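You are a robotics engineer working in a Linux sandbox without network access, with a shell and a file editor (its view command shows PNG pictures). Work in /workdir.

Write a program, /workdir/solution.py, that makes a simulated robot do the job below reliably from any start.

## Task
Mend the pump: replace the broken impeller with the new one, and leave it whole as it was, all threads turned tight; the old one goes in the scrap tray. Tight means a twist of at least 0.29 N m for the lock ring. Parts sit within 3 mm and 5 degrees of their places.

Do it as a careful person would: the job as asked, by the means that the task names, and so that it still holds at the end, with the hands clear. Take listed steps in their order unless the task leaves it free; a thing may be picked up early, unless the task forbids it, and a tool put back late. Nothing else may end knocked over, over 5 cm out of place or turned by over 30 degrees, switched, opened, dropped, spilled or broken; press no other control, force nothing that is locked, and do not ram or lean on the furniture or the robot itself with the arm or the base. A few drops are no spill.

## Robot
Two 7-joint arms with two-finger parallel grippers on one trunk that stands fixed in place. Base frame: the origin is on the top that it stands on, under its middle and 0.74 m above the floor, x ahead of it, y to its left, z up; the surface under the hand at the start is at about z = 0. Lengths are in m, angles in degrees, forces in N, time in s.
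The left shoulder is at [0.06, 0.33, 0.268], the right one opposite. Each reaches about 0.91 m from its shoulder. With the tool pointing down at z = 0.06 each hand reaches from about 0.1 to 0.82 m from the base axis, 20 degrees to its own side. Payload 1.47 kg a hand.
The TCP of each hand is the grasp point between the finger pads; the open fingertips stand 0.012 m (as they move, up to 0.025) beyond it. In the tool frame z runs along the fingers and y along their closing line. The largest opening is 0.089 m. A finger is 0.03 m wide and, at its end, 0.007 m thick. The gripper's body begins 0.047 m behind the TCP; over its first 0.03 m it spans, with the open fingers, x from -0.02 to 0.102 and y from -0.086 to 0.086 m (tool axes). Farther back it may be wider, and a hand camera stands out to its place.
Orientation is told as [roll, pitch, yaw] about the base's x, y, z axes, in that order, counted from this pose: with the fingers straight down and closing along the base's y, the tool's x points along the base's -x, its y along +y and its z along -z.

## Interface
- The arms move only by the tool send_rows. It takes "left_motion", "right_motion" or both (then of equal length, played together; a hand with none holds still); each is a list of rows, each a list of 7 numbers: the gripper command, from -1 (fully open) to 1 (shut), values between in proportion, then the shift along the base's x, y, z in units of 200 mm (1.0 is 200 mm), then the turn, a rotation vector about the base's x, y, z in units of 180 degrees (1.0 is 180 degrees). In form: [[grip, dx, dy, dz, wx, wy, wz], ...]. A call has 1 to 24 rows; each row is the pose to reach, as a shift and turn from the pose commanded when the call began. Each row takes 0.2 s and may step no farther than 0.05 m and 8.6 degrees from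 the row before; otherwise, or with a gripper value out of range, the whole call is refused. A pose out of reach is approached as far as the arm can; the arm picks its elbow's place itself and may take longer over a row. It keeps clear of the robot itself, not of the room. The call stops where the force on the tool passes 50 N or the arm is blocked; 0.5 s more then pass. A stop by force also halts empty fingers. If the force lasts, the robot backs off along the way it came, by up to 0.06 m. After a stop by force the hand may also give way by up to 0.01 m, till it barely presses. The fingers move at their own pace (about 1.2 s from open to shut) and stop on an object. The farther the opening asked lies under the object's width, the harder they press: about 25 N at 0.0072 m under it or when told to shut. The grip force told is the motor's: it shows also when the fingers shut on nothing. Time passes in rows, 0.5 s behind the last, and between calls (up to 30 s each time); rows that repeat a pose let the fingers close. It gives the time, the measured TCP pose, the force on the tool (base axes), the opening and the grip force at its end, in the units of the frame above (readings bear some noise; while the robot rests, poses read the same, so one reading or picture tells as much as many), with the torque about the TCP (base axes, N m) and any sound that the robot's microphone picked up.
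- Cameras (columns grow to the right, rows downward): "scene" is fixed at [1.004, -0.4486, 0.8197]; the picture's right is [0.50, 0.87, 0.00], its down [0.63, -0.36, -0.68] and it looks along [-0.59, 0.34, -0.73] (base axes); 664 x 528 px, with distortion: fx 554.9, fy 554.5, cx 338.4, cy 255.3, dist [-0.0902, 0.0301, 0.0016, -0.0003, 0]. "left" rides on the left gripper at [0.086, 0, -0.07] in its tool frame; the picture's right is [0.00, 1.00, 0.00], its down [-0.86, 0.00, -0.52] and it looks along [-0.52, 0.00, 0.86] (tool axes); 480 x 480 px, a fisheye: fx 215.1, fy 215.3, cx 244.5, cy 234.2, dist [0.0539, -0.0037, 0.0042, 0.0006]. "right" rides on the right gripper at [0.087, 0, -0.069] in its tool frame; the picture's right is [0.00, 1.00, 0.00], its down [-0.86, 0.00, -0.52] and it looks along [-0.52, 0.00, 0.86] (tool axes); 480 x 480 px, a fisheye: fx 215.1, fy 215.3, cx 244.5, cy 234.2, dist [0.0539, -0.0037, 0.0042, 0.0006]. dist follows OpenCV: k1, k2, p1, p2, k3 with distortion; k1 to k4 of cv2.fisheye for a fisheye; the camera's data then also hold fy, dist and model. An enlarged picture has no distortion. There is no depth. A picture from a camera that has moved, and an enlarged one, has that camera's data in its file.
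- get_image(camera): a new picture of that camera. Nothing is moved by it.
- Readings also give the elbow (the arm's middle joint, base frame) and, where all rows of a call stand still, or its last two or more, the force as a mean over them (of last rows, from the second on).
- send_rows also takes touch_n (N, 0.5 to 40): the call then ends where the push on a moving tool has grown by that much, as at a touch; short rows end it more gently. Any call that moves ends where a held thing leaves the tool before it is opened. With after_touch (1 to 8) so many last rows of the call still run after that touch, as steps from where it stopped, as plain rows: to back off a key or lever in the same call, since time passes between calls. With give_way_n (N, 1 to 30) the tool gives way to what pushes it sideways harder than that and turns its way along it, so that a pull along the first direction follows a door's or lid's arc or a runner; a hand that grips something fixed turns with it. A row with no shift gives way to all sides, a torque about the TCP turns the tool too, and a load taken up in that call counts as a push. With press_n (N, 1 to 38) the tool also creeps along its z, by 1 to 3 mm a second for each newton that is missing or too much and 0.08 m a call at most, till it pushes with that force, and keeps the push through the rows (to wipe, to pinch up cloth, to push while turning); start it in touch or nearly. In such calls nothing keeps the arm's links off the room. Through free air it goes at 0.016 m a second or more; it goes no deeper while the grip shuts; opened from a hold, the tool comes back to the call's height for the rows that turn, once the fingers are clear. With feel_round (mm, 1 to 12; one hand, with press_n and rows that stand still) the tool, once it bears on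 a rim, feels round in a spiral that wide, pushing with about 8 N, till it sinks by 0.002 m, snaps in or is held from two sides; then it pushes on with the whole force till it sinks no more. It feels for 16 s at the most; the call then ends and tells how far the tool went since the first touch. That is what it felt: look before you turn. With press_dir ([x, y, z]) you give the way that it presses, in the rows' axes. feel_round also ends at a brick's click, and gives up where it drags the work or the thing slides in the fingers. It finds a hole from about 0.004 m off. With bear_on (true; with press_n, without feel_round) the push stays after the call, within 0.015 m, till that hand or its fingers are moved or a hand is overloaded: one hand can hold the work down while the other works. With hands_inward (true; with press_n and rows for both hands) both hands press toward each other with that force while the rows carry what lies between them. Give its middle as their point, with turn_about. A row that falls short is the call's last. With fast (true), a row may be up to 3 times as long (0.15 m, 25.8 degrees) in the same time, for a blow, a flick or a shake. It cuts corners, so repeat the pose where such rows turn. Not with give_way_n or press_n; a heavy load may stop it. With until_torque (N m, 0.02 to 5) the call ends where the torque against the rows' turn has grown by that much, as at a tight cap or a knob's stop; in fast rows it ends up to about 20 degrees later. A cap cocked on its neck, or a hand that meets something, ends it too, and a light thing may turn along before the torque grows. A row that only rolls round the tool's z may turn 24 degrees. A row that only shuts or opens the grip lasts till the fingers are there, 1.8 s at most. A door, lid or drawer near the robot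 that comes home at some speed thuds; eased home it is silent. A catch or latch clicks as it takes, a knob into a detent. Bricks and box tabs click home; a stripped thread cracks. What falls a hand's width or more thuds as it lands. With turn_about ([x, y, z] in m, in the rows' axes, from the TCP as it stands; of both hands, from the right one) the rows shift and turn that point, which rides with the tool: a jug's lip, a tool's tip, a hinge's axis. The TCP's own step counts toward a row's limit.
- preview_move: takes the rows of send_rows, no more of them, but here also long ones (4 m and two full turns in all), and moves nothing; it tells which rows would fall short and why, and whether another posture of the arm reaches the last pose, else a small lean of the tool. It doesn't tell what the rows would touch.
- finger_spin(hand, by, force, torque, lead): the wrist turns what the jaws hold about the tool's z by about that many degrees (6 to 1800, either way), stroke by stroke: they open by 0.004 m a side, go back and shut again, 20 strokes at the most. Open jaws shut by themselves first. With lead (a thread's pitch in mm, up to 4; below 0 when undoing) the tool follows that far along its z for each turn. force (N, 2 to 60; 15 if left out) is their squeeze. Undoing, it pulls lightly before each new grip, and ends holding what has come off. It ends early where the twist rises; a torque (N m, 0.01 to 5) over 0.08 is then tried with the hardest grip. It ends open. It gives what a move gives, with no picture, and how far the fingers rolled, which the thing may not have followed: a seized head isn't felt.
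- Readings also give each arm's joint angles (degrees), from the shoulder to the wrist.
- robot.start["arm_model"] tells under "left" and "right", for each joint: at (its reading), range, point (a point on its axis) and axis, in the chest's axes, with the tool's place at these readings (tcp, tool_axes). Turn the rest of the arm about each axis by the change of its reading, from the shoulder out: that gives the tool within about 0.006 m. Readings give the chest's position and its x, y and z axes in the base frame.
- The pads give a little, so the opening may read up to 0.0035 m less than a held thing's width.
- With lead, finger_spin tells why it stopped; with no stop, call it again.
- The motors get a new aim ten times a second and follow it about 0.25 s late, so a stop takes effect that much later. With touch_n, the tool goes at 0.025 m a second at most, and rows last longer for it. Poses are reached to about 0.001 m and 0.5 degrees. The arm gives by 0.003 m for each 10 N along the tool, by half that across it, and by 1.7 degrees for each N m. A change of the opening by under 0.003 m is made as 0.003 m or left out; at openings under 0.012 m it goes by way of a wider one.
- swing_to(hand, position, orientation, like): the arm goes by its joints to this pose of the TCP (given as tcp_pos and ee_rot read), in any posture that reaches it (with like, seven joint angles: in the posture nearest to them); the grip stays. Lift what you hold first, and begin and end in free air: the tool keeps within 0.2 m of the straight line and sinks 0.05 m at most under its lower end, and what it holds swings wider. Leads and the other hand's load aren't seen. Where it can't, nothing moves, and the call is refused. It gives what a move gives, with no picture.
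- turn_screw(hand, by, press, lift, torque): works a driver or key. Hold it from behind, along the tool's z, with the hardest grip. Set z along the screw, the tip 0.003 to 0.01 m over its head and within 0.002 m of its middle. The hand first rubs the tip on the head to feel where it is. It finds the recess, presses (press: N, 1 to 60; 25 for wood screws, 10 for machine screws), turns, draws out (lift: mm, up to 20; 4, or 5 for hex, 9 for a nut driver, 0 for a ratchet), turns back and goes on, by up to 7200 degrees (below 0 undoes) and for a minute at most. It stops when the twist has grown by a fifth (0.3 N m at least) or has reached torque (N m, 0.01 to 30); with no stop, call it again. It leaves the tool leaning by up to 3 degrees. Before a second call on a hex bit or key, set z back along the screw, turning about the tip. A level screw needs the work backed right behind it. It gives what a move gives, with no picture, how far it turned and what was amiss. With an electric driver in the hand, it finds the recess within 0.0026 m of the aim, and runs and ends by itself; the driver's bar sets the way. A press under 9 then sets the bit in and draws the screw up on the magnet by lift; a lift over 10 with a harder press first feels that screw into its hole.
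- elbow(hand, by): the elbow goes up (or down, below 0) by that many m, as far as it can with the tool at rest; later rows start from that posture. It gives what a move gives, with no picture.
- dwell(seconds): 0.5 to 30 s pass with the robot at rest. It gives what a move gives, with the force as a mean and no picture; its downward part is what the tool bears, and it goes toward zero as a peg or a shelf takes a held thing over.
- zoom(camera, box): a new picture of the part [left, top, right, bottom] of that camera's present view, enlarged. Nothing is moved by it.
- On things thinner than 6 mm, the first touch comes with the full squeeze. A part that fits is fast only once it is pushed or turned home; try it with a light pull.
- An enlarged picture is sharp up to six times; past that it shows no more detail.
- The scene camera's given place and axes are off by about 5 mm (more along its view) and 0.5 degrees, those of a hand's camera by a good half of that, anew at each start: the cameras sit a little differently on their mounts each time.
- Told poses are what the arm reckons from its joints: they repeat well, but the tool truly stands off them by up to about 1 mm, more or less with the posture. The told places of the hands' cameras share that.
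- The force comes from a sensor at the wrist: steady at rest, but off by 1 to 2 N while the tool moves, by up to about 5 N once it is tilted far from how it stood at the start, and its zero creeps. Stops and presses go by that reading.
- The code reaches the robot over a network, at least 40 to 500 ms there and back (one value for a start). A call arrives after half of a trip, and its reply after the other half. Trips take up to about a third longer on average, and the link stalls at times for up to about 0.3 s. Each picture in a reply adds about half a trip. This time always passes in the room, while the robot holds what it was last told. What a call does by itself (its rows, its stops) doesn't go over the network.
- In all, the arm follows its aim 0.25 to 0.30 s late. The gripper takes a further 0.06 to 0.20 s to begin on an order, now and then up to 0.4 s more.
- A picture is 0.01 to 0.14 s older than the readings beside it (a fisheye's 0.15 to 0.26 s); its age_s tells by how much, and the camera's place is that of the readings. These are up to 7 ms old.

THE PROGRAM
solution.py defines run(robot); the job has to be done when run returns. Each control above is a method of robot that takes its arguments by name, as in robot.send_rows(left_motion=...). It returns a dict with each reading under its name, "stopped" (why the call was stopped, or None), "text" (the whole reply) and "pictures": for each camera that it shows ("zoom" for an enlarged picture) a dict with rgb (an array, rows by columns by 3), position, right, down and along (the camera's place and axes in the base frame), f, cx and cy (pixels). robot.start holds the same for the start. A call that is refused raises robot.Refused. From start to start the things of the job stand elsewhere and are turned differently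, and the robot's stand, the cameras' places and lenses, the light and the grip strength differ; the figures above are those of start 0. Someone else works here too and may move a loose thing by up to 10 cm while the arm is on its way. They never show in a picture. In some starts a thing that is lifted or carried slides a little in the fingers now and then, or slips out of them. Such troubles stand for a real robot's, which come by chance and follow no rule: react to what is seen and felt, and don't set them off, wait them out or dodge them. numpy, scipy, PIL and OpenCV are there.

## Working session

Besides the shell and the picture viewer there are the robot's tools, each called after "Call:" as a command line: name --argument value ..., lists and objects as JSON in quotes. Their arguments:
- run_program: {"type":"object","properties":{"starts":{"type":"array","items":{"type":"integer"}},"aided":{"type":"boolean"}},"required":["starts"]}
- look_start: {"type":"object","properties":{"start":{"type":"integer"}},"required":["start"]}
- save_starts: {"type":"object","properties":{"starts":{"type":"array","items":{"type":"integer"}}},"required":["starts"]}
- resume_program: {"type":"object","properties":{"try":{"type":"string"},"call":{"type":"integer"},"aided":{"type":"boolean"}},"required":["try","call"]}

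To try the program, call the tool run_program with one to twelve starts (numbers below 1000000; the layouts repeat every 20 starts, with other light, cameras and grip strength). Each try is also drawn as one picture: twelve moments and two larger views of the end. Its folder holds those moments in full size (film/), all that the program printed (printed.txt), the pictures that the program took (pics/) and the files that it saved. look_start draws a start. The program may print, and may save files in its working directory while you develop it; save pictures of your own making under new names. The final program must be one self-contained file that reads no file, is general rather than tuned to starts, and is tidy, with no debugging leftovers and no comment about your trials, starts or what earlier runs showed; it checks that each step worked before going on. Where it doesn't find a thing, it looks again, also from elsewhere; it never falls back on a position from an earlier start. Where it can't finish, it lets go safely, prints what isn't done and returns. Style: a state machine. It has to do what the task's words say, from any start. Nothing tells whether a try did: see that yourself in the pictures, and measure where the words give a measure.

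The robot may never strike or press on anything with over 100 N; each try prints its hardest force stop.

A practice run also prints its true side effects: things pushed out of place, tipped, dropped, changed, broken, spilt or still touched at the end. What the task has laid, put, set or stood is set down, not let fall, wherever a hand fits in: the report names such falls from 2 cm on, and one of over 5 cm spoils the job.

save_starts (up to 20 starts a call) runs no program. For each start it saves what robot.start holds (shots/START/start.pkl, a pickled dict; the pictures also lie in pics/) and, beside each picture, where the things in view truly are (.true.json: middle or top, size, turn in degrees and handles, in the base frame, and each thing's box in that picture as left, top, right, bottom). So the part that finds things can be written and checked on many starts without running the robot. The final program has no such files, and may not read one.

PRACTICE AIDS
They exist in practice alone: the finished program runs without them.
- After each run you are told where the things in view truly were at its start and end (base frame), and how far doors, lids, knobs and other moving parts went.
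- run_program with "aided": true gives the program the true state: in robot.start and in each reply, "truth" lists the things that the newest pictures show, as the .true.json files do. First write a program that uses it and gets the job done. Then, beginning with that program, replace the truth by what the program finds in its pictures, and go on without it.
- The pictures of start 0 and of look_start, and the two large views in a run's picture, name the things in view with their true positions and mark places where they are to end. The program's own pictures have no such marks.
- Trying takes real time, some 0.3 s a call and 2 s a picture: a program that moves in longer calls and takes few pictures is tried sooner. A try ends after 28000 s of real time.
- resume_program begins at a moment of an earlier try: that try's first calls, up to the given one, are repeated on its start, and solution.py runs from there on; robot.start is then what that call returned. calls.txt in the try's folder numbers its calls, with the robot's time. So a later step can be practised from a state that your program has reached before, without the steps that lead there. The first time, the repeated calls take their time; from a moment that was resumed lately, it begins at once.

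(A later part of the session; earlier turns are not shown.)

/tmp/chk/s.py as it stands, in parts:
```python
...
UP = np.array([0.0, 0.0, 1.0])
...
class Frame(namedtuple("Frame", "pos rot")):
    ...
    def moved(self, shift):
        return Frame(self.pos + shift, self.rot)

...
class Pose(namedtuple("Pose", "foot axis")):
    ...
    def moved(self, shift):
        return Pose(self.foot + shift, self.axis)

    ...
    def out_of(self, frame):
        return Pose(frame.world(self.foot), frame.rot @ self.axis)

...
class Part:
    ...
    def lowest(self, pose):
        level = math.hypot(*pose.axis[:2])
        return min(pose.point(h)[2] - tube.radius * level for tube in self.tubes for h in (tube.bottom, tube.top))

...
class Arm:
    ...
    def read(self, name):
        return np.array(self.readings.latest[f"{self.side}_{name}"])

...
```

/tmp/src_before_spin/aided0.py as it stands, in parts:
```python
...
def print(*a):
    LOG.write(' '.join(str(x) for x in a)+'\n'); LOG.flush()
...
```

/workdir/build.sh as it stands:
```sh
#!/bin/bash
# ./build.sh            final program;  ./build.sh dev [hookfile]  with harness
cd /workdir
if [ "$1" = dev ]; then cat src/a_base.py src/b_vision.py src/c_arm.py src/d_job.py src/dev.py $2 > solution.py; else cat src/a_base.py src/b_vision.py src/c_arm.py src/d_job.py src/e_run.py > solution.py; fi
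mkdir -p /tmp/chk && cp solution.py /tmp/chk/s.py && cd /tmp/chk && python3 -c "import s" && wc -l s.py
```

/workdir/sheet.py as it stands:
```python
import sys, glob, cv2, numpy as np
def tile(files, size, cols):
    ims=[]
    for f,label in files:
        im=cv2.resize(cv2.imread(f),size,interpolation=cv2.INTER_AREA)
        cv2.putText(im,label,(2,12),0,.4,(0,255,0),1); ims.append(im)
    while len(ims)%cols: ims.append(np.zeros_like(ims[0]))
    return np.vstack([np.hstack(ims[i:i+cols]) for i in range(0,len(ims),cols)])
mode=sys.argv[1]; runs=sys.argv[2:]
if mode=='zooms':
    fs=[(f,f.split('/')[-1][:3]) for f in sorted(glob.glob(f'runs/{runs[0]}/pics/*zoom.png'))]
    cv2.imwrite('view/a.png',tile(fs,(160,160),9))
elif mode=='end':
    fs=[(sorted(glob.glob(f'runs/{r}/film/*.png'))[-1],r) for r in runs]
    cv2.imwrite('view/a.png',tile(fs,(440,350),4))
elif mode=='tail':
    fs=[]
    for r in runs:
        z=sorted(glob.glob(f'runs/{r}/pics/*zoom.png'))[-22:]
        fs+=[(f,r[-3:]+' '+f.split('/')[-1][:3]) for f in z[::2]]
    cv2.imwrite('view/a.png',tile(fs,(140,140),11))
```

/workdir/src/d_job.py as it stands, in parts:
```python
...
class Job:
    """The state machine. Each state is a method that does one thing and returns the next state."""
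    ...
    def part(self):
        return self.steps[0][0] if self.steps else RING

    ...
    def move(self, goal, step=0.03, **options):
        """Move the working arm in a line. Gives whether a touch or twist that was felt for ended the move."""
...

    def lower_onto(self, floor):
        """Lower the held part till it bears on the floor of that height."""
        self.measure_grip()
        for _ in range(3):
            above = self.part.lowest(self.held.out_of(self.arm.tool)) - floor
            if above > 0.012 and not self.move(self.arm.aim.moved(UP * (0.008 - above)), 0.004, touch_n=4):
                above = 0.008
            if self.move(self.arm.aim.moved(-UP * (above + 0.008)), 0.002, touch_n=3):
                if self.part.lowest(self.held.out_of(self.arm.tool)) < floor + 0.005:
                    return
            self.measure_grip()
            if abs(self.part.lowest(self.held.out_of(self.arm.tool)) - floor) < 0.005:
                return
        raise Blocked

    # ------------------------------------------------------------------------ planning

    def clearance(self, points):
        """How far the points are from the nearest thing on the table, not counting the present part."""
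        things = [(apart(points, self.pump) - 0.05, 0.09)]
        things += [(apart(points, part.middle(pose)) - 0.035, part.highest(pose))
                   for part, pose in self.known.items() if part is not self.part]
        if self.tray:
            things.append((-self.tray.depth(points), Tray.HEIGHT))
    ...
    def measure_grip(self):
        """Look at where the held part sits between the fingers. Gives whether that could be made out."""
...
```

View /workdir/runs/046_start117/film.png

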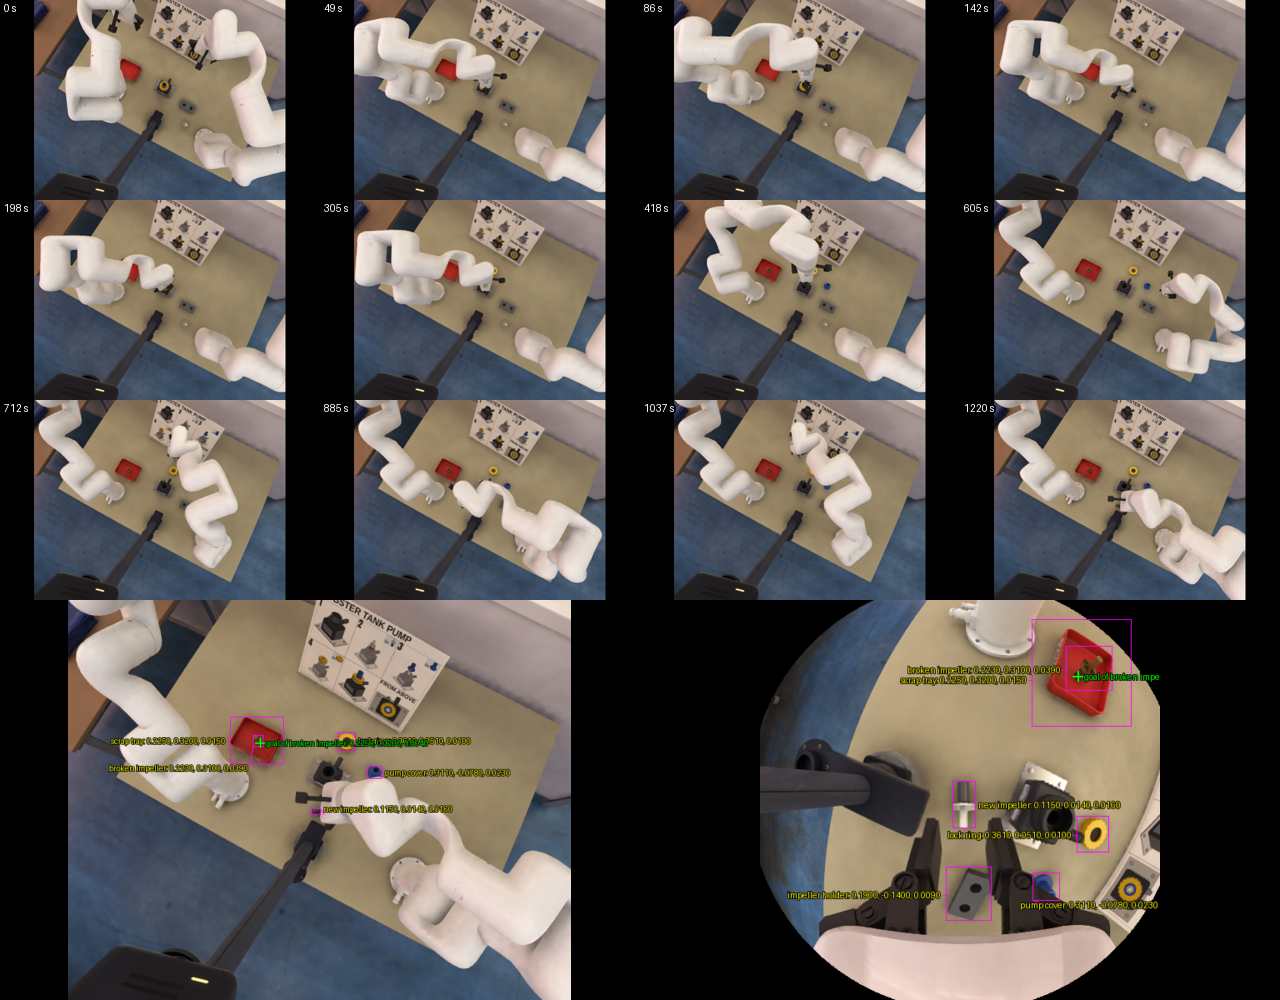

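```bash
cd /workdir && python3 sheet.py zooms 046_start117; python3 -c "
import cv2; print(cv2.imread('/workdir/view/a.png').shape)"
```

```text
(2720, 1440, 3)
```

View /workdir/view/a.png

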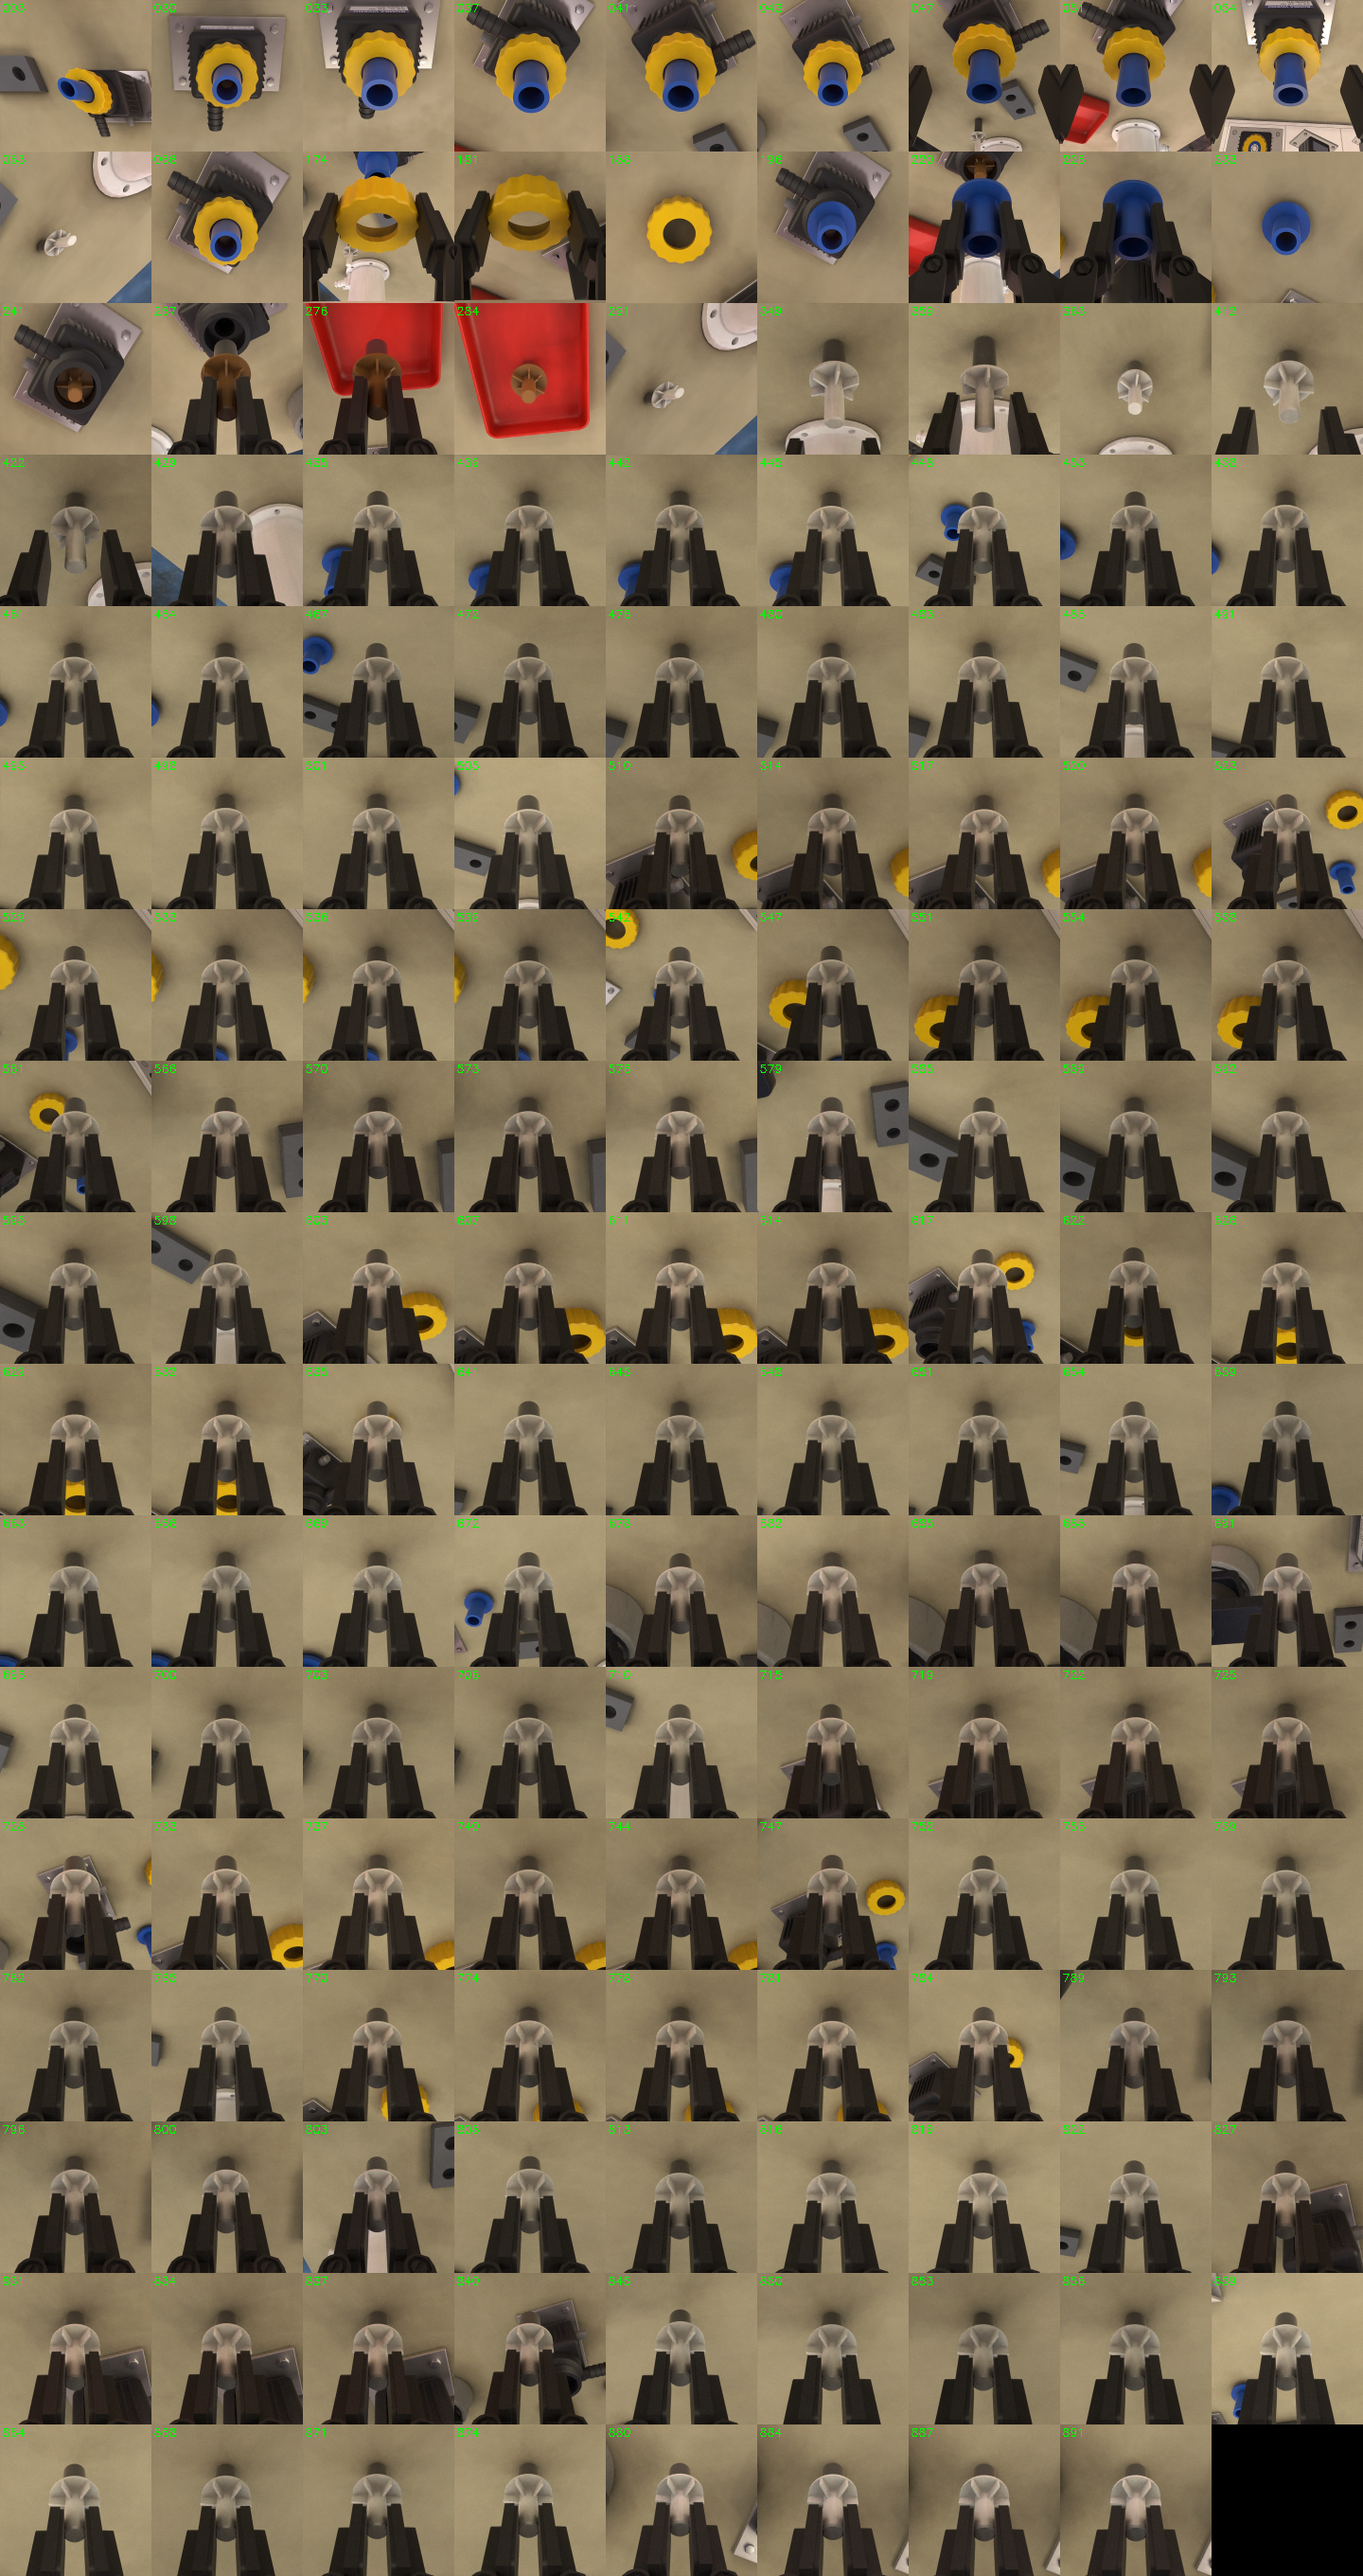

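```bash
cd /workdir && cp solution.py /tmp/solution_046.py && cp -r src /tmp/src_046 && ./build.sh dev && sed -n 80,120p src/dev.py
```

```text
1677 s.py
    i = _easiest(self, frames, costs, tries, gap); c = [max(self.crowding(x, gap or self.part.width + SPARE) for x in f) for f in frames]
    log('    easiest', i, i is not None and (round(costs[i], 2), round(c[i], 2)), 'first', round(c[0], 2), 'max', round(max(c), 1)); return i
Job.easiest = easiest
_cal = calibrate
def calibrate(v, g):
    r = _cal(v, g); log('    calibrated', round(r.score, 2), terr(CLOSED, r.pose), v[0].camera.error * [1000, 1000, 1000, 10, 10, 10]); return r
HOOKS = {}
def run(robot):
    job = J[0] = Job(Spy(robot))
    try: job.run()
    except Exception: log(traceback.format_exc()); raise
    finally:
        pickle.dump(DATA, open('data.pkl', 'wb')); np.save('top.npy', job.room.top)
        c = Counter()
        for (k, n), v in job.visits.items(): c[n] += v
        print({n: c[n] for n in ('grasp', 'set_down', 'insert', 'screw_on', 'recover', 'back_off') if c[n]}, 'MB', resource.getrusage(0).ru_maxrss // 1024, 'cpu', round(time.process_time()))
```

Call:
run_program --starts '[117]' --aided true

```text
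start 117: the program ran to its end; ended at 1195 s after 740 calls; force stops 0; side effects: none; picture: runs/047_start117/film.png
truly, at the start (base frame, m): new impeller middle [0.079, -0.176, 0.035], turned -106.0 degrees; pump cover middle [0.225, 0.05, 0.108], turned -90.0 degrees; lock ring middle [0.225, 0.05, 0.089], turned -90.0 degrees; pump scrap top [0.225, 0.32, 0.004], turned -90.0 degrees; leaflet middle [0.594, 0.104, 0.133], turned -95.0 degrees; impeller holder middle [0.19, -0.14, 0.009], turned -90.0 degrees; scrap tray middle [0.225, 0.32, 0.015], turned -90.0 degrees
truly, at the end (base frame, m): pump cover middle [0.225, 0.05, 0.108], turned -171.0 degrees; lock ring middle [0.225, 0.05, 0.089], turned 6.0 degrees; broken impeller middle [0.224, 0.31, 0.039], turned 20.0 degrees; pump scrap top [0.225, 0.32, 0.004], turned -90.0 degrees; impeller holder middle [0.189, -0.141, 0.009], turned -90.0 degrees; scrap tray middle [0.225, 0.32, 0.015], turned -90.0 degrees; leaflet middle [0.594, 0.104, 0.133], turned -95.0 degrees
The new impeller slipped out of the fingers.
The cover slipped out of the fingers.
The pump is mended; its lock ring was turned tight with 0.45 N m.
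{'grasp': 13, 'set_down': 8, 'insert': 3, 'screw_on': 4, 'recover': 2, 'back_off': 9} MB 212 cpu 48
```

```bash
cd /workdir; cat runs/047_start117/printed.txt; grep -n "" runs/047_start117/log.txt | awk -F: '$0 ~ /\[3\]/ {f=1} f' | cut -c1-230 | head -150
```

```text
The new impeller slipped out of the fingers.
The cover slipped out of the fingers.
The pump is mended; its lock ring was turned tight with 0.45 N m.
{'grasp': 13, 'set_down': 8, 'insert': 3, 'screw_on': 4, 'recover': 2, 'back_off': 9} MB 212 cpu 48
77: 361.2 LOCATE [3] left tcp [224.5 308.5 190. ] tw 90 gap 0.0307 j [59, -88, -35, 167, -36, 99, 134] ey 0.60
78:    fit#22 new impeller left n1 sc 0.76 mid [  78.6 -178.8   34.8] tilt 0.3 ERR [-0.4 -2.8 -0.2] ttilt 0 (0.1s)
79:    fit#22 new impeller left n49 sc 0.76 mid [  78.7 -178.8   35. ] tilt 0.3 ERR [-0.3 -2.8 -0. ] ttilt 0 (0.5s)
80:    fit#22 new impeller left n265 sc 0.70 mid [  82.5 -175.6   42.8] tilt 0.9 ERR [3.5 0.4 7.8] ttilt 0 (2.7s)
81: 370.3 GRASP [3] left tcp [224.7  48.3 330.2] tw -0 gap 0.0307 j [139, -58, -46, 124, -39, 101, 42] ey 0.45
82:      preview: left hand would fall short: row 3, 4, 5, 6 (row 3: the arm would meet the other arm; short by 0.018 m and 0.0 degrees; no clear posture reac
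83:      preview: left hand would fall short: row 3, 4, 5, 6 (row 3: the arm would meet the other arm; short by 0.059 m and 20.0 degrees; no clear posture rea
84:      preview: left hand would fall short: row 3, 4, 5, 6 (row 3: the arm would meet the other arm; short by 0.033 m and 4.0 degrees; no clear posture reac
85:      preview: left hand would fall short: row 3, 4, 5, 6 (row 3: the arm would meet the other arm; short by 0.028 m and 6.0 degrees; no clear posture reac
86:      preview: left hand would fall short: row 3, 4, 5, 6 (row 3: the arm would meet the other arm; short by 0.017 m and 7.0 degrees; no clear posture reac
87:      preview: left hand would fall short: row 3, 4, 5, 6 (row 3: the arm would meet the other arm; short by 0.004 m and 1.0 degrees; no clear posture reac
88:      preview: left hand would fall short: row 4, 5, 6, 7 (row 4: the arm would meet the other arm; short by 0.031 m and 17.0 degrees; no clear posture rea
89:      preview: left hand would fall short: row 3, 4, 5, 6 (row 3: the arm would meet the other arm; short by 0.01 m and 3.0 degrees; no clear posture reach
90:      preview: left hand would fall short: row 3, 4, 5, 6 (row 3: the arm would meet the other arm; short by 0.034 m and 5.0 degrees; no clear posture reac
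91:      preview: left hand would fall short: row 4, 5, 6, 7 (row 4: joint 1 at its end (1 is at the shoulder); short by 0.025 m and 11.0 degrees; no clear po
92:      preview: left hand would fall short: row 3, 4, 5, 6 (row 3: the arm would meet the other arm; short by 0.011 m and 3.0 degrees; no clear posture reac
93:      preview: left hand would fall short: row 3, 4, 5, 6 (row 3: the arm would meet the other arm; short by 0.038 m and 9.0 degrees; no clear posture reac
94:      preview: left hand would fall short: row 4, 5, 6, 7 (row 4: the arm would meet the other arm; short by 0.031 m and 14.0 degrees; no clear posture rea
95:      preview: left hand would fall short: row 4, 5, 6 (row 4: the arm would meet the other arm; short by 0.22 m and 1.0 degrees; no clear posture reaches 
96:      preview: left hand would fall short: row 3, 4, 5, 6 (row 3: the arm would meet the other arm; short by 0.011 m and 4.0 degrees; no clear posture reac
97:      preview: left hand would fall short: row 4, 5, 6, 7 (row 4: the arm would meet the other arm; short by 0.026 m and 14.0 degrees; no clear posture rea
98:      preview: left hand would fall short: row 3, 4, 5, 6 (row 3: the arm would meet the other arm; short by 0.029 m and 4.0 degrees; no clear posture reac
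99:      preview: left hand would fall short: row 3, 4, 5, 6 (row 3: the arm would meet the other arm; short by 0.011 m and 1.0 degrees; no clear posture reac
100:      preview: left hand would fall short: row 4, 5, 6, 7 (row 4: the arm would meet the other arm; short by 0.036 m and 20.0 degrees; no clear posture rea
101:      preview: left hand would fall short: row 3, 4, 5, 6 (row 3: the arm would meet the other arm; short by 0.011 m and 1.0 degrees; no clear posture reac
102:      preview: left hand would fall short: row 3, 4, 5, 6 (row 3: the arm would meet the other arm; short by 0.007 m and 2.0 degrees; no clear posture reac
103:      preview: left hand would fall short: row 4, 5, 6, 7 (row 4: the arm would meet the other arm; short by 0.013 m and 4.0 degrees; no clear posture reac
104:      preview: left hand would fall short: row 4, 5, 6, 7 (row 4: joint 1 at its end (1 is at the shoulder); short by 0.02 m and 9.0 degrees; no clear post
105:      preview: left hand would fall short: row 5, 6, 7, 8 (row 5: the arm would meet the other arm; short by 0.022 m and 13.0 degrees; no clear posture rea
106:      preview: left hand would fall short: row 3, 4, 5, 6 (row 3: the arm would meet the other arm; short by 0.096 m and 32.0 degrees; no clear posture rea
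107:      preview: left hand would fall short: row 3, 4, 5, 6 (row 3: the arm would meet the other arm; short by 0.059 m and 12.0 degrees; no clear posture rea
108:      preview: left hand would fall short: row 3, 4, 5, 6 (row 3: the arm would meet the other arm; short by 0.025 m and 9.0 degrees; no clear posture reac
109:      preview: left hand would fall short: row 3, 4, 5, 6 (row 3: the arm would meet the other arm; short by 0.035 m and 4.0 degrees; no clear posture reac
110:      preview: left hand would fall short: row 3, 4, 5, 6 (row 3: the arm would meet the other arm; short by 0.032 m and 3.0 degrees; no clear posture reac
111:      preview: left hand would fall short: row 4, 5, 6, 7 (row 4: the arm would meet the other arm; short by 0.04 m and 15.0 degrees; no clear posture reac
112:      preview: left hand would fall short: row 3, 4, 5, 6 (row 3: the arm would meet the other arm; short by 0.014 m and 2.0 degrees; no clear posture reac
113:      preview: left hand would fall short: row 3, 4, 5, 6 (row 3: the arm would meet the other arm; short by 0.039 m and 10.0 degrees; no clear posture rea
114:      preview: left hand would fall short: row 3, 4, 5, 6 (row 3: the arm would meet the other arm; short by 0.025 m and 5.0 degrees; no clear posture reac
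115:      preview: left hand would fall short: row 3, 4, 5, 6 (row 3: the arm would meet the other arm; short by 0.013 m and 2.0 degrees; no clear posture reac
116:      preview: left hand would fall short: row 3, 4, 5, 6 (row 3: the arm would meet the other arm; short by 0.084 m and 20.0 degrees; no clear posture rea
117:      preview: left hand would fall short: row 3, 4, 5, 6 (row 3: the arm would meet the other arm; short by 0.044 m and 6.0 degrees; no clear posture reac
118:    easiest None False first 12.28 max 48.9
119:    easiest 0 (0.0, np.float64(0.01)) first 0.01 max 102.1
120:    choose_grip right (0, 0, 0, 0, 0)
121:    fit#23 new impeller right n1 sc 0.76 mid [  79.7 -174.    41.2] tilt 0.5 ERR [0.7 2.  6.2] ttilt 0 (0.1s)
122:    fit#24 new impeller right n1 sc 0.67 mid [  79.9 -174.9   38.4] tilt 0.7 ERR [0.9 1.1 3.4] ttilt 0 (0.1s)
123:      ! 426.1 [0.0799, -0.1769, 0.077] [0.6, -0.2, 0.5] [0.02, 0.07, -0.01] ['right hand out of reach, approached as far as the arm can: row 1 (row 1: joint 2, 4 at its end (1 is at the shoulder); short by 0.003 m and 1.0 degr
124: 428.0 LIFT [3] right tcp [  79.9 -176.9   76.9] tw 0 gap 0.0121 j [130, -116, -72, 181, -71, 116, 49] ey -0.50
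125: 433.8 INSPECT [3] right tcp [  79.5 -176.9  190.4] tw -0 gap 0.0121 j [143, -96, -36, 166, -38, 108, 52] ey -0.48 held [-0.8 -0.4 76.8] ang -0.2
126:    fit#25 new impeller right n1 sc 0.62 mid [  79.4 -176.4  149.2] tilt 0.8 ERR [ 0.4 -0.4  1.2] ttilt 0 (0.1s)
127:    fit#25 new impeller right n25 sc 0.88 mid [  79.7 -174.6  153.9] tilt 0.6 ERR [0.7 1.4 5.9] ttilt 0 (0.7s)
128:    measure_grip True [ 3.1 -0.5 70.7] 0.7
129: 434.8 SET_DOWN [3] right tcp [  79.5 -177.   190.1] tw -0 gap 0.0121 j [143, -96, -36, 166, -38, 108, 52] ey -0.48 held [ 3.1 -0.5 70.7] ang 0.7
130:    easiest 0 (0.0, np.float64(0.0)) first 0.0 max 10.9
131:    fit#26 new impeller right n1 sc 0.97 mid [410.4 -49.5  64.5] tilt 0.7 ERR [1.4 1.5 6.5] ttilt 1 (0.1s)
132:    measure_grip True [ 3.6 -0.2 70.7] 0.8
133:      ! 451.2 [0.4084, -0.0508, 0.0773] [0.5, -0.2, 0.5] [0.04, 0.09, -0.01] ["stopped in row 3 (right hand): the force on the tool changed by as much as was asked; the commanded pose now lies on the row's line, as far along a
134:    fit#27 new impeller right n1 sc 0.88 mid [410.7 -49.5  40.8] tilt 0.4 ERR [1.7 0.5 5.8] ttilt 0 (0.1s)
135:    measure_grip True [ 3.5  0.3 71. ] 0.8
136:      ! 454.1 [0.4085, -0.0508, 0.0773] [0.4, -0.1, 0.5] [0.03, 0.07, -0.01] ["stopped in row 2 (right hand): the force on the tool changed by as much as was asked; the commanded pose now lies on the row's line, as far along a
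137:    fit#28 new impeller right n1 sc 0.90 mid [410.5 -49.2  40.7] tilt 1.0 ERR [1.5 0.8 5.7] ttilt 0 (0.1s)
138:    measure_grip True [ 3.5 -0.4 71.1] 0.9
139:      ! 457.1 [0.4085, -0.0507, 0.0773] [0.5, -0.1, 0.5] [0.03, 0.09, -0.02] ["stopped in row 3 (right hand): the force on the tool changed by as much as was asked; the commanded pose now lies on the row's line, as far along a
140:    fit#29 new impeller right n1 sc 0.90 mid [410.6 -49.3  40.7] tilt 1.1 ERR [1.6 0.7 5.7] ttilt 0 (0.1s)
141:    measure_grip True [ 3.6 -0.3 71.1] 0.9
142:   EXC Blocked  ['set_down:1038', 'lower_onto:1279']
143: 458.2 BACK_OFF [3] right tcp [408.4 -50.7  77.3] tw 0 gap 0.0121 j [144, -90, -81, 125, -85, 98, 50] ey -0.46 held [ 3.6 -0.3 71.1] ang 0.9
144: 462.2 INSPECT [3] right tcp [408.5 -51.6 190. ] tw 0 gap 0.0121 j [147, -83, -68, 118, -72, 106, 50] ey -0.45 held [ 3.6 -0.3 71.1] ang 0.9
145:    fit#30 new impeller right n1 sc 0.91 mid [410.5 -50.1 153.9] tilt 0.7 ERR [1.5 0.9 6.9] ttilt 0 (0.1s)
146:    measure_grip True [ 3.4 -0.3 70.4] 0.7
147: 463.3 SET_DOWN [3] right tcp [408.5 -51.7 189.9] tw 0 gap 0.0121 j [147, -83, -68, 118, -72, 106, 50] ey -0.45 held [ 3.4 -0.3 70.4] ang 0.7
148:    easiest 0 (0.0, np.float64(0.05)) first 0.05 max 10.8
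149:    fit#31 new impeller right n1 sc 0.94 mid [ 409.8 -120.    64.6] tilt 0.7 ERR [1.8 1.  6.6] ttilt 1 (0.1s)
150:    measure_grip True [ 3.4  0.1 70.4] 0.7
151:      ! 476.2 [0.4078, -0.1208, 0.0773] [0.1, -0.1, 0.6] [0.03, 0.03, 0.0] ["stopped in row 3 (right hand): the force on the tool changed by as much as was asked; the commanded pose now lies on the row's line, as far along as 
152:    fit#32 new impeller right n1 sc 0.88 mid [ 409.9 -119.4   41. ] tilt 1.1 ERR [1.9 0.6 6. ] ttilt 0 (0.1s)
153:    measure_grip True [ 3.4 -0.5 70.7] 0.8
154:      ! 479.1 [0.4079, -0.1207, 0.0773] [0.2, -0.1, 0.5] [0.04, 0.04, -0.01] ["stopped in row 3 (right hand): the force on the tool changed by as much as was asked; the commanded pose now lies on the row's line, as far along a
155:    fit#33 new impeller right n1 sc 0.88 mid [ 409.9 -119.3   41. ] tilt 1.2 ERR [1.9 0.7 6. ] ttilt 0 (0.1s)
156:    measure_grip True [ 3.5 -0.5 70.8] 0.9
157:      ! 482.1 [0.4079, -0.1206, 0.0773] [0.1, -0.1, 0.6] [0.04, 0.03, 0.0] ["stopped in row 3 (right hand): the force on the tool changed by as much as was asked; the commanded pose now lies on the row's line, as far along as 
158:    fit#34 new impeller right n1 sc 0.89 mid [ 409.8 -119.3   40.9] tilt 1.2 ERR [1.8 0.7 5.9] ttilt 0 (0.1s)
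159:    measure_grip True [ 3.4 -0.4 70.9] 1.0
160:   EXC Blocked  ['set_down:1038', 'lower_onto:1279']
161: 483.2 BACK_OFF [3] right tcp [ 407.9 -120.6   77.3] tw -0 gap 0.0121 j [130, -92, -80, 133, -84, 99, 53] ey -0.52 held [ 3.4 -0.4 70.9] ang 1.0
162: 487.3 INSPECT [3] right tcp [ 407.7 -121.   189.7] tw -0 gap 0.0121 j [134, -85, -65, 126, -70, 107, 53] ey -0.51 held [ 3.4 -0.4 70.9] ang 1.0
163:    fit#35 new impeller right n1 sc 0.94 mid [ 409.8 -120.   153.7] tilt 0.7 ERR [1.8 1.  6.7] ttilt 0 (0.1s)
164:    measure_grip True [ 3.4  0.1 70.3] 0.8
165: 488.3 SET_DOWN [3] right tcp [ 407.6 -121.   189.5] tw -0 gap 0.0121 j [134, -85, -65, 126, -70, 107, 53] ey -0.51 held [ 3.4  0.1 70.3] ang 0.8
166:    easiest 0 (0.0, np.float64(0.0)) first 0.0 max 11.0
167:    fit#36 new impeller right n1 sc 0.94 mid [ 319.5 -200.    64.5] tilt 0.3 ERR [ 1.5 -0.   6.5] ttilt 0 (0.1s)
168:    measure_grip True [ 3.4  0.3 70.2] 0.7
169:      ! 501.7 [0.3168, -0.2002, 0.0771] [-0.1, -0.3, 0.6] [0.08, -0.02, -0.01] ["stopped in row 3 (right hand): the force on the tool changed by as much as was asked; the commanded pose now lies on the row's line, as far along
170:    fit#37 new impeller right n1 sc 0.89 mid [ 319.6 -200.    40.8] tilt 0.4 ERR [1.6 0.  5.8] ttilt 0 (0.1s)
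171:    measure_grip True [ 3.7  0.9 70.8] 1.1
172:      ! 504.6 [0.3176, -0.2008, 0.0771] [0.0, -0.5, 0.7] [0.06, -0.02, 0.0] ["stopped in row 2 (right hand): the force on the tool changed by as much as was asked; the commanded pose now lies on the row's line, as far along as
173:    fit#38 new impeller right n1 sc 0.88 mid [ 319.9 -200.5   41.1] tilt 0.9 ERR [1.9 0.5 6.1] ttilt 0 (0.1s)
174:    measure_grip True [ 3.1  0.3 70.4] 0.8
175:      ! 507.5 [0.3176, -0.2007, 0.0771] [0.1, -0.3, 0.5] [0.07, 0.0, -0.01] ["stopped in row 2 (right hand): the force on the tool changed by as much as was asked; the commanded pose now lies on the row's line, as far along as
176:    fit#39 new impeller right n1 sc 0.90 mid [ 319.9 -200.5   41.1] tilt 1.1 ERR [1.9 0.5 6.1] ttilt 0 (0.1s)
177:    measure_grip True [ 3.1  0.2 70.5] 0.9
178:   EXC Blocked  ['set_down:1038', 'lower_onto:1279']
179: 508.6 BACK_OFF [3] right tcp [ 317.6 -200.7   77.1] tw -0 gap 0.0121 j [106, -95, -77, 156, -80, 100, 56] ey -0.60 held [ 3.1  0.2 70.5] ang 0.9
180: 512.6 INSPECT [3] right tcp [ 317.1 -200.6  190.4] tw -0 gap 0.0121 j [113, -90, -56, 147, -60, 108, 58] ey -0.58 held [ 3.1  0.2 70.5] ang 0.9
181:    fit#40 new impeller right n1 sc 0.93 mid [ 319.8 -199.9  154. ] tilt 0.4 ERR [1.8 0.1 6. ] ttilt 0 (0.1s)
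182:    measure_grip True [ 3.7  0.4 70.6] 0.8
183: 513.6 SET_DOWN [3] right tcp [ 317.  -200.6  190.2] tw -0 gap 0.0121 j [113, -90, -56, 147, -60, 108, 58] ey -0.58 held [ 3.7  0.4 70.6] ang 0.8
184:    easiest 0 (0.0, np.float64(0.0)) first 0.0 max 11.0
185:    fit#41 new impeller right n1 sc 0.93 mid [ 390.1 -170.1   64.1] tilt 0.3 ERR [ 2.1 -0.1  6.1] ttilt 0 (0.1s)
186:    measure_grip True [ 3.7  0.5 70.5] 0.7
187:      ! 526.5 [0.3874, -0.1706, 0.0771] [-0.1, -0.1, 0.9] [0.04, 0.02, -0.01] ["stopped in row 3 (right hand): the force on the tool changed by as much as was asked; the commanded pose now lies on the row's line, as far along 
188:    fit#42 new impeller right n1 sc 0.89 mid [ 390.1 -169.7   41. ] tilt 0.7 ERR [2.1 0.3 6. ] ttilt 0 (0.1s)
189:    measure_grip True [ 3.8 -0.1 70.5] 0.8
190:      ! 529.4 [0.3875, -0.1705, 0.0771] [0.1, -0.1, 0.8] [0.05, 0.03, -0.01] ["stopped in row 2 (right hand): the force on the tool changed by as much as was asked; the commanded pose now lies on the row's line, as far along a
191:    fit#43 new impeller right n1 sc 0.87 mid [ 390.2 -169.6   41.3] tilt 0.7 ERR [2.2 0.4 6.3] ttilt 0 (0.1s)
192:    measure_grip True [ 3.8  0.  70.3] 0.8
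193:      ! 532.4 [0.3875, -0.1705, 0.0771] [0.1, -0.2, 1.0] [0.07, 0.03, -0.01] ["stopped in row 3 (right hand): the force on the tool changed by as much as was asked; the commanded pose now lies on the row's line, as far along a
194:    fit#44 new impeller right n1 sc 0.88 mid [ 390.  -169.6   41.1] tilt 0.6 ERR [2.  0.4 6.1] ttilt 0 (0.1s)
195:    measure_grip True [ 3.7 -0.  70.5] 0.8
196:   EXC Blocked  ['set_down:1038', 'lower_onto:1279']
197: 533.5 BACK_OFF [3] right tcp [ 387.5 -170.5   77.1] tw 0 gap 0.0121 j [118, -90, -80, 142, -81, 96, 54] ey -0.56 held [ 3.7 -0.  70.5] ang 0.8
198:      ! 535.9 [0.3874, -0.1705, 0.124] [-0.2, -0.1, 0.1] [0.02, -0.03, 0.0] ['stopped in row 6 (right hand): the held thing left the tool; the commanded pose is now the measured one']
199:   EXC Slipped  ['back_off:1154', 'rise:1217', 'move:1183']
200: 535.9 RECOVER [3] right tcp [ 387.4 -170.5  124. ] tw 0 gap 0.0 j [119, -88, -73, 139, -74, 100, 54] ey -0.56 held [ 3.7 -0.  70.5] ang 0.8
201: 538.7 BACK_OFF [3] right tcp [ 387.4 -170.5  124. ] tw 0 gap 0.0 j [119, -88, -73, 139, -74, 100, 54] ey -0.56
202: 542.2 LOCATE [3] right tcp [ 387.  -170.9  190.4] tw 0 gap 0.0307 j [122, -84, -63, 134, -66, 105, 54] ey -0.55
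203:    fit#45 new impeller right n1 sc 0.93 mid [ 390.7 -169.4   40.6] tilt 0.3 ERR [1.7 0.6 5.6] ttilt 0 (0.2s)
204: 543.3 GRASP [3] right tcp [ 387.  -170.9  190.1] tw 0 gap 0.0307 j [122, -84, -63, 134, -66, 105, 54] ey -0.55
205:    easiest 0 (0.0, np.float64(0.0)) first 0.0 max 1.9
206:    choose_grip left (0, 0, 0, 0, 0)
207:    fit#46 new impeller left n1 sc 0.75 mid [ 387.7 -172.4   34.8] tilt 0.2 ERR [-1.3 -2.4 -0.2] ttilt 0 (0.2s)
208:    fit#47 new impeller left n1 sc 0.86 mid [ 387.2 -171.9   34.2] tilt 0.8 ERR [-1.8 -1.9 -0.8] ttilt 0 (0.1s)
209: 591.4 LIFT [3] left tcp [ 388.  -172.5   76.1] tw 0 gap 0.0121 j [74, 36, -20, 94, 15, 52, -9] ey 0.13
210: 597.2 INSPECT [3] left tcp [ 387.2 -171.8  190.1] tw 0 gap 0.0121 j [75, 29, -23, 87, 12, 67, -7] ey 0.16 held [-0.5  0.5 76.4] ang 0.7
211:    fit#48 new impeller left n1 sc 0.94 mid [ 386.  -171.7  148.3] tilt 0.9 ERR [-2.  -1.7  0.3] ttilt 1 (0.1s)
212:    measure_grip True [-0.2  0.5 76. ] 0.6
213: 598.2 INSERT [3] left tcp [ 387.2 -171.7  189.8] tw 0 gap 0.0121 j [75, 29, -23, 87, 12, 67, -7] ey 0.16 held [-0.2  0.5 76. ] ang 0.6
214:        foot [ -0.1   0.2 103.2]
215:    fit#49 new impeller left n1 sc 0.93 mid [224.3  48.4 137.6] tilt 0.5 ERR [-0.7 -1.6 -0.4] ttilt 1 (0.2s)
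216:    measure_grip True [-0.2  0.2 76.1] 0.6
217:        foot [ 0.3 -0.  91. ]
218:        foot [ 0.1 -0.1 87.2]
219:        foot [-0.3  0.3 83.3]
220:        foot [-0.3  0.5 79.1]
221:        foot [ 0.1 -0.5 77.4]
222:        foot [-0.4 -0.1 41.8]
223:        foot [-0.  -0.3 41.4]
224:      ! 622.0 [0.2249, 0.0473, 0.1175] [-0.5, 0.9, 0.6] [-0.11, -0.05, 0.01] ["stopped in row 3 (left hand): the force on the tool changed by as much as was asked; the commanded pose now lies on the row's line, as far along as
225: 622.0 LET_GO [3] left tcp [224.9  47.3 117.5] tw 0 gap 0.0121 j [81, -18, -22, 154, -10, 44, 8] ey 0.38 held [-0.2  0.2 76.1] ang 0.6
226: 627.1 LOCATE [3] left tcp [225.1  47.3 190.2] tw 0 gap 0.0307 j [80, -27, -19, 147, -10, 59, 8] ey 0.42
```

```bash
cd /workdir && python3 - <<'EOF'
import glob,re,numpy as np
E={}
for f in sorted(glob.glob('runs/0[2-4]*_start*/log.txt')):
    for l in open(f):
        if 'calibrated' in l:
            m=re.findall(r'\[([^\]]*)\]',l)[-1]
            v=np.array(m.split(),float)
            if len(v)==6: E[f.split('start')[1].split('/')[0]]=v
A=np.array(list(E.values())); print(len(A)); np.set_printoptions(precision=1,suppress=True)
print('std',A.std(0),'max',abs(A).max(0))
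# camera axes in tool frame
R=np.array([[0,1,0],[-.86,0,-.52],[-.52,0,.86]]).T
cam=np.array([86,0,-70.]); 
for z in (30,55):
    p=np.array([0,0,z])-cam
    d=(A[:,:3]@R.T)+np.cross(np.radians(A[:,3:]/10)@R.T,p)
    print(z,'tool-frame error std',d.std(0),'max',abs(d).max(0)); print(np.sort(d[:,2]))
EOF
python3 brief.py 047_start117 | cut -c1-170 | tail -70; grep -l "choose_grip" runs/0[34]*/log.txt | wc -l
```

```text
52
std [1.9 2.  4.  2.2 3.  3.7] max [5.8 4.4 9.3 5.7 8.3 8.5]
30 tool-frame error std [2.5 1.7 3.7] max [5.4 4.9 8.6]
[-8.6 -8.2 -6.4 -6.1 -5.9 -5.6 -5.2 -5.  -4.8 -3.6 -3.6 -3.  -2.5 -2.3
 -2.2 -1.9 -1.8 -1.6 -1.4 -0.9 -0.4 -0.4 -0.3 -0.3 -0.2 -0.1 -0.1 -0.
 -0.   0.3  0.6  0.6  0.7  0.9  1.   1.1  1.6  1.8  1.9  2.2  2.4  3.1
  3.5  3.6  3.6  3.6  3.8  4.5  4.9  7.   7.1  7.4]
55 tool-frame error std [2.5 1.7 3.7] max [5.4 5.  8.6]
[-8.6 -8.2 -6.4 -6.1 -5.9 -5.6 -5.2 -5.  -4.8 -3.6 -3.6 -3.  -2.5 -2.3
 -2.2 -1.9 -1.8 -1.6 -1.4 -0.9 -0.4 -0.4 -0.3 -0.3 -0.2 -0.1 -0.1 -0.
 -0.   0.3  0.6  0.6  0.7  0.9  1.   1.1  1.6  1.8  1.9  2.2  2.4  3.1
  3.5  3.6  3.6  3.6  3.8  4.5  4.9  7.   7.1  7.4]
== 047_start117
 survey measure_pump UNWIND take_stock
   86 [6] #10 lock sc0.97 [224, 49, 88] t1/0 e2: l(0,0,0,0,0) set_down
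  247 [5] #14 cover sc0.87 [223, 48, 110] t0/0 e3: l(0,0,0,0,0) set_down
  303 [4] #18 broken sc0.92 [224, 49, 73] t0/0 e3: l(0,30,0,0,0) scrap
  370 [3] #22 new sc0.76 [79, -179, 35] t0/0 e3: r(0,0,0,0,0) REACH set_down BLOCKEDset_down:1038 set_down BLOCKEDset_down:1038 set_down BLOCKEDset_down:1038 set_down BLO
  543 [3] #45 new sc0.93 [391, -169, 41] t0/0 e6: l(0,0,0,0,0) insert
  635 [2] #51 cover sc0.88 [309, -80, 26] t0/0 e3: l(0,0,0,0,0) SLIP
  702 [2] #58 cover sc0.98 [246, -129, 20] t106/106 e3: l(1,0,0,0,0) BLOCKEDgrasp:965
  727 [2] #60 cover sc0.96 [246, -128, 19] t106/106 e2: l(1,180,-22,0,-0.004) BLOCKEDgrasp:965
  760 [2] #62 cover sc0.97 [249, -126, 18] t106/106 e3: l(1,180,0,0,0) set_down
  828 [2] #67 cover sc0.92 [299, -82, 18] t106/106 e3: l(1,0,-50,0,-0.004) BLOCKEDgrasp:965
  862 [2] #69 cover sc0.97 [297, -86, 18] t106/106 e2: l(1,0,-50,0,0) set_down
  929 [2] #74 cover sc0.97 [363, 162, 24] t0/0 e2: l(0,0,0,0,0) insert
 1008 [1] #80 lock sc0.93 [359, 50, 7] t0/0 e3: l(0,0,0,0,0) insert feel tighten check finish
33
```

```bash
cd /workdir && for f in runs/0[34]*/log.txt; do n=$(grep -o "choose_grip \(left\|right\)" $f | sort -u | wc -l); if [ $n -gt 1 ]; then echo $f; fi; done
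```

```text
runs/036_start37/log.txt
runs/047_start117/log.txt
```

```bash
cd /workdir && python3 - <<'EOF'
p='src/d_job.py'
s=open(p).read()
a=s.index('    def lower_onto(self, floor):'); b=s.index('    # ------------------------------------------------------------------------ planning')
new='''    def lower_onto(self, floor):
        """Lower the held part till it bears on the floor of that height."""
        def height():
            return self.part.lowest(self.held.out_of(self.arm.tool)) - floor

        slack = 0.005 if self.arm is self.main else 0.013      # only the main arm's camera is calibrated
        near = slack + 0.003
        self.measure_grip()
        for _ in range(3):
            if height() > near + 0.004:
                self.move(self.arm.aim.moved(UP * (near - height())), 0.004, touch_n=4)
            if self.move(self.arm.aim.moved(-UP * (height() + near)), 0.002, touch_n=3) and height() < slack:
                return
            self.measure_grip()
            if abs(height()) < slack:
                return
        raise Blocked

'''
open(p,'w').write(s[:a]+new+s[b:])
EOF
cat src/hook_drop.py; cat build.sh
```

```text
# ---- dev only: let parts fall on purpose
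import random
DROPPED = Counter(); _travel = Job.travel; P_DROP = 0.55
def travel(self, goal, direct=False):
    if self.held is not None and not DROPPED[len(self.steps)]:
        DROPPED[len(self.steps)] = 1
        rnd = random.Random(int(abs(self.pump[0] * 1e7)) + len(self.steps))
        if rnd.random() < P_DROP:
            arm = self.arm
            frames = arm.line(arm.aim, goal.at_height(TRAVEL), 0.02, 8.0)
            k = rnd.randint(0, min(len(frames), 8))
            if k: arm.play(frames[:k])
            arm.command = 1 - 2 * (self.part.width + .008) / MAX_GAP
            arm.play((frames[k:] + [frames[-1]] * 3)[:3]); arm.fingers(0.0)
            log('   DROP', self.part.name, arm.tool.pos * 1000)
            raise Slipped
    return _travel(self, goal, direct)
Job.travel = travel
#!/bin/bash
# ./build.sh            final program;  ./build.sh dev [hookfile]  with harness
cd /workdir
if [ "$1" = dev ]; then cat src/a_base.py src/b_vision.py src/c_arm.py src/d_job.py src/dev.py $2 > solution.py; else cat src/a_base.py src/b_vision.py src/c_arm.py src/d_job.py src/e_run.py > solution.py; fi
mkdir -p /tmp/chk && cp solution.py /tmp/chk/s.py && cd /tmp/chk && python3 -c "import s" && wc -l s.py
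```

```bash
cd /workdir && cat > src/hook_helper.py <<'EOF'

# ---- dev only: make the helper fetch each part from the table once
FETCHED = Counter(); FORCE = [False]; _choose = Job.choose_grip; _easy = Job.easiest; _let_go = Job.let_go
def easiest(self, *a, **k):
    return None if FORCE[0] and self.arm is self.main else _easy(self, *a, **k)
def choose_grip(self, part, pose):
    if part.lowest(pose) < 0.03 and not FETCHED[len(self.steps)] and self.visits[len(self.steps), 'grasp'] < 5:
        FORCE[0] = True
        try: g = _choose(self, part, pose)
        finally: FORCE[0] = False
        if g is not None: return g
        FETCHED[len(self.steps)] = 1
    return _choose(self, part, pose)
def let_go(self):
    if self.arm is self.helper: FETCHED[len(self.steps)] = 1
    return _let_go(self)
Job.easiest, Job.choose_grip, Job.let_go = easiest, choose_grip, let_go
EOF
./build.sh dev src/hook_helper.py
```

```text
1697 s.py
```

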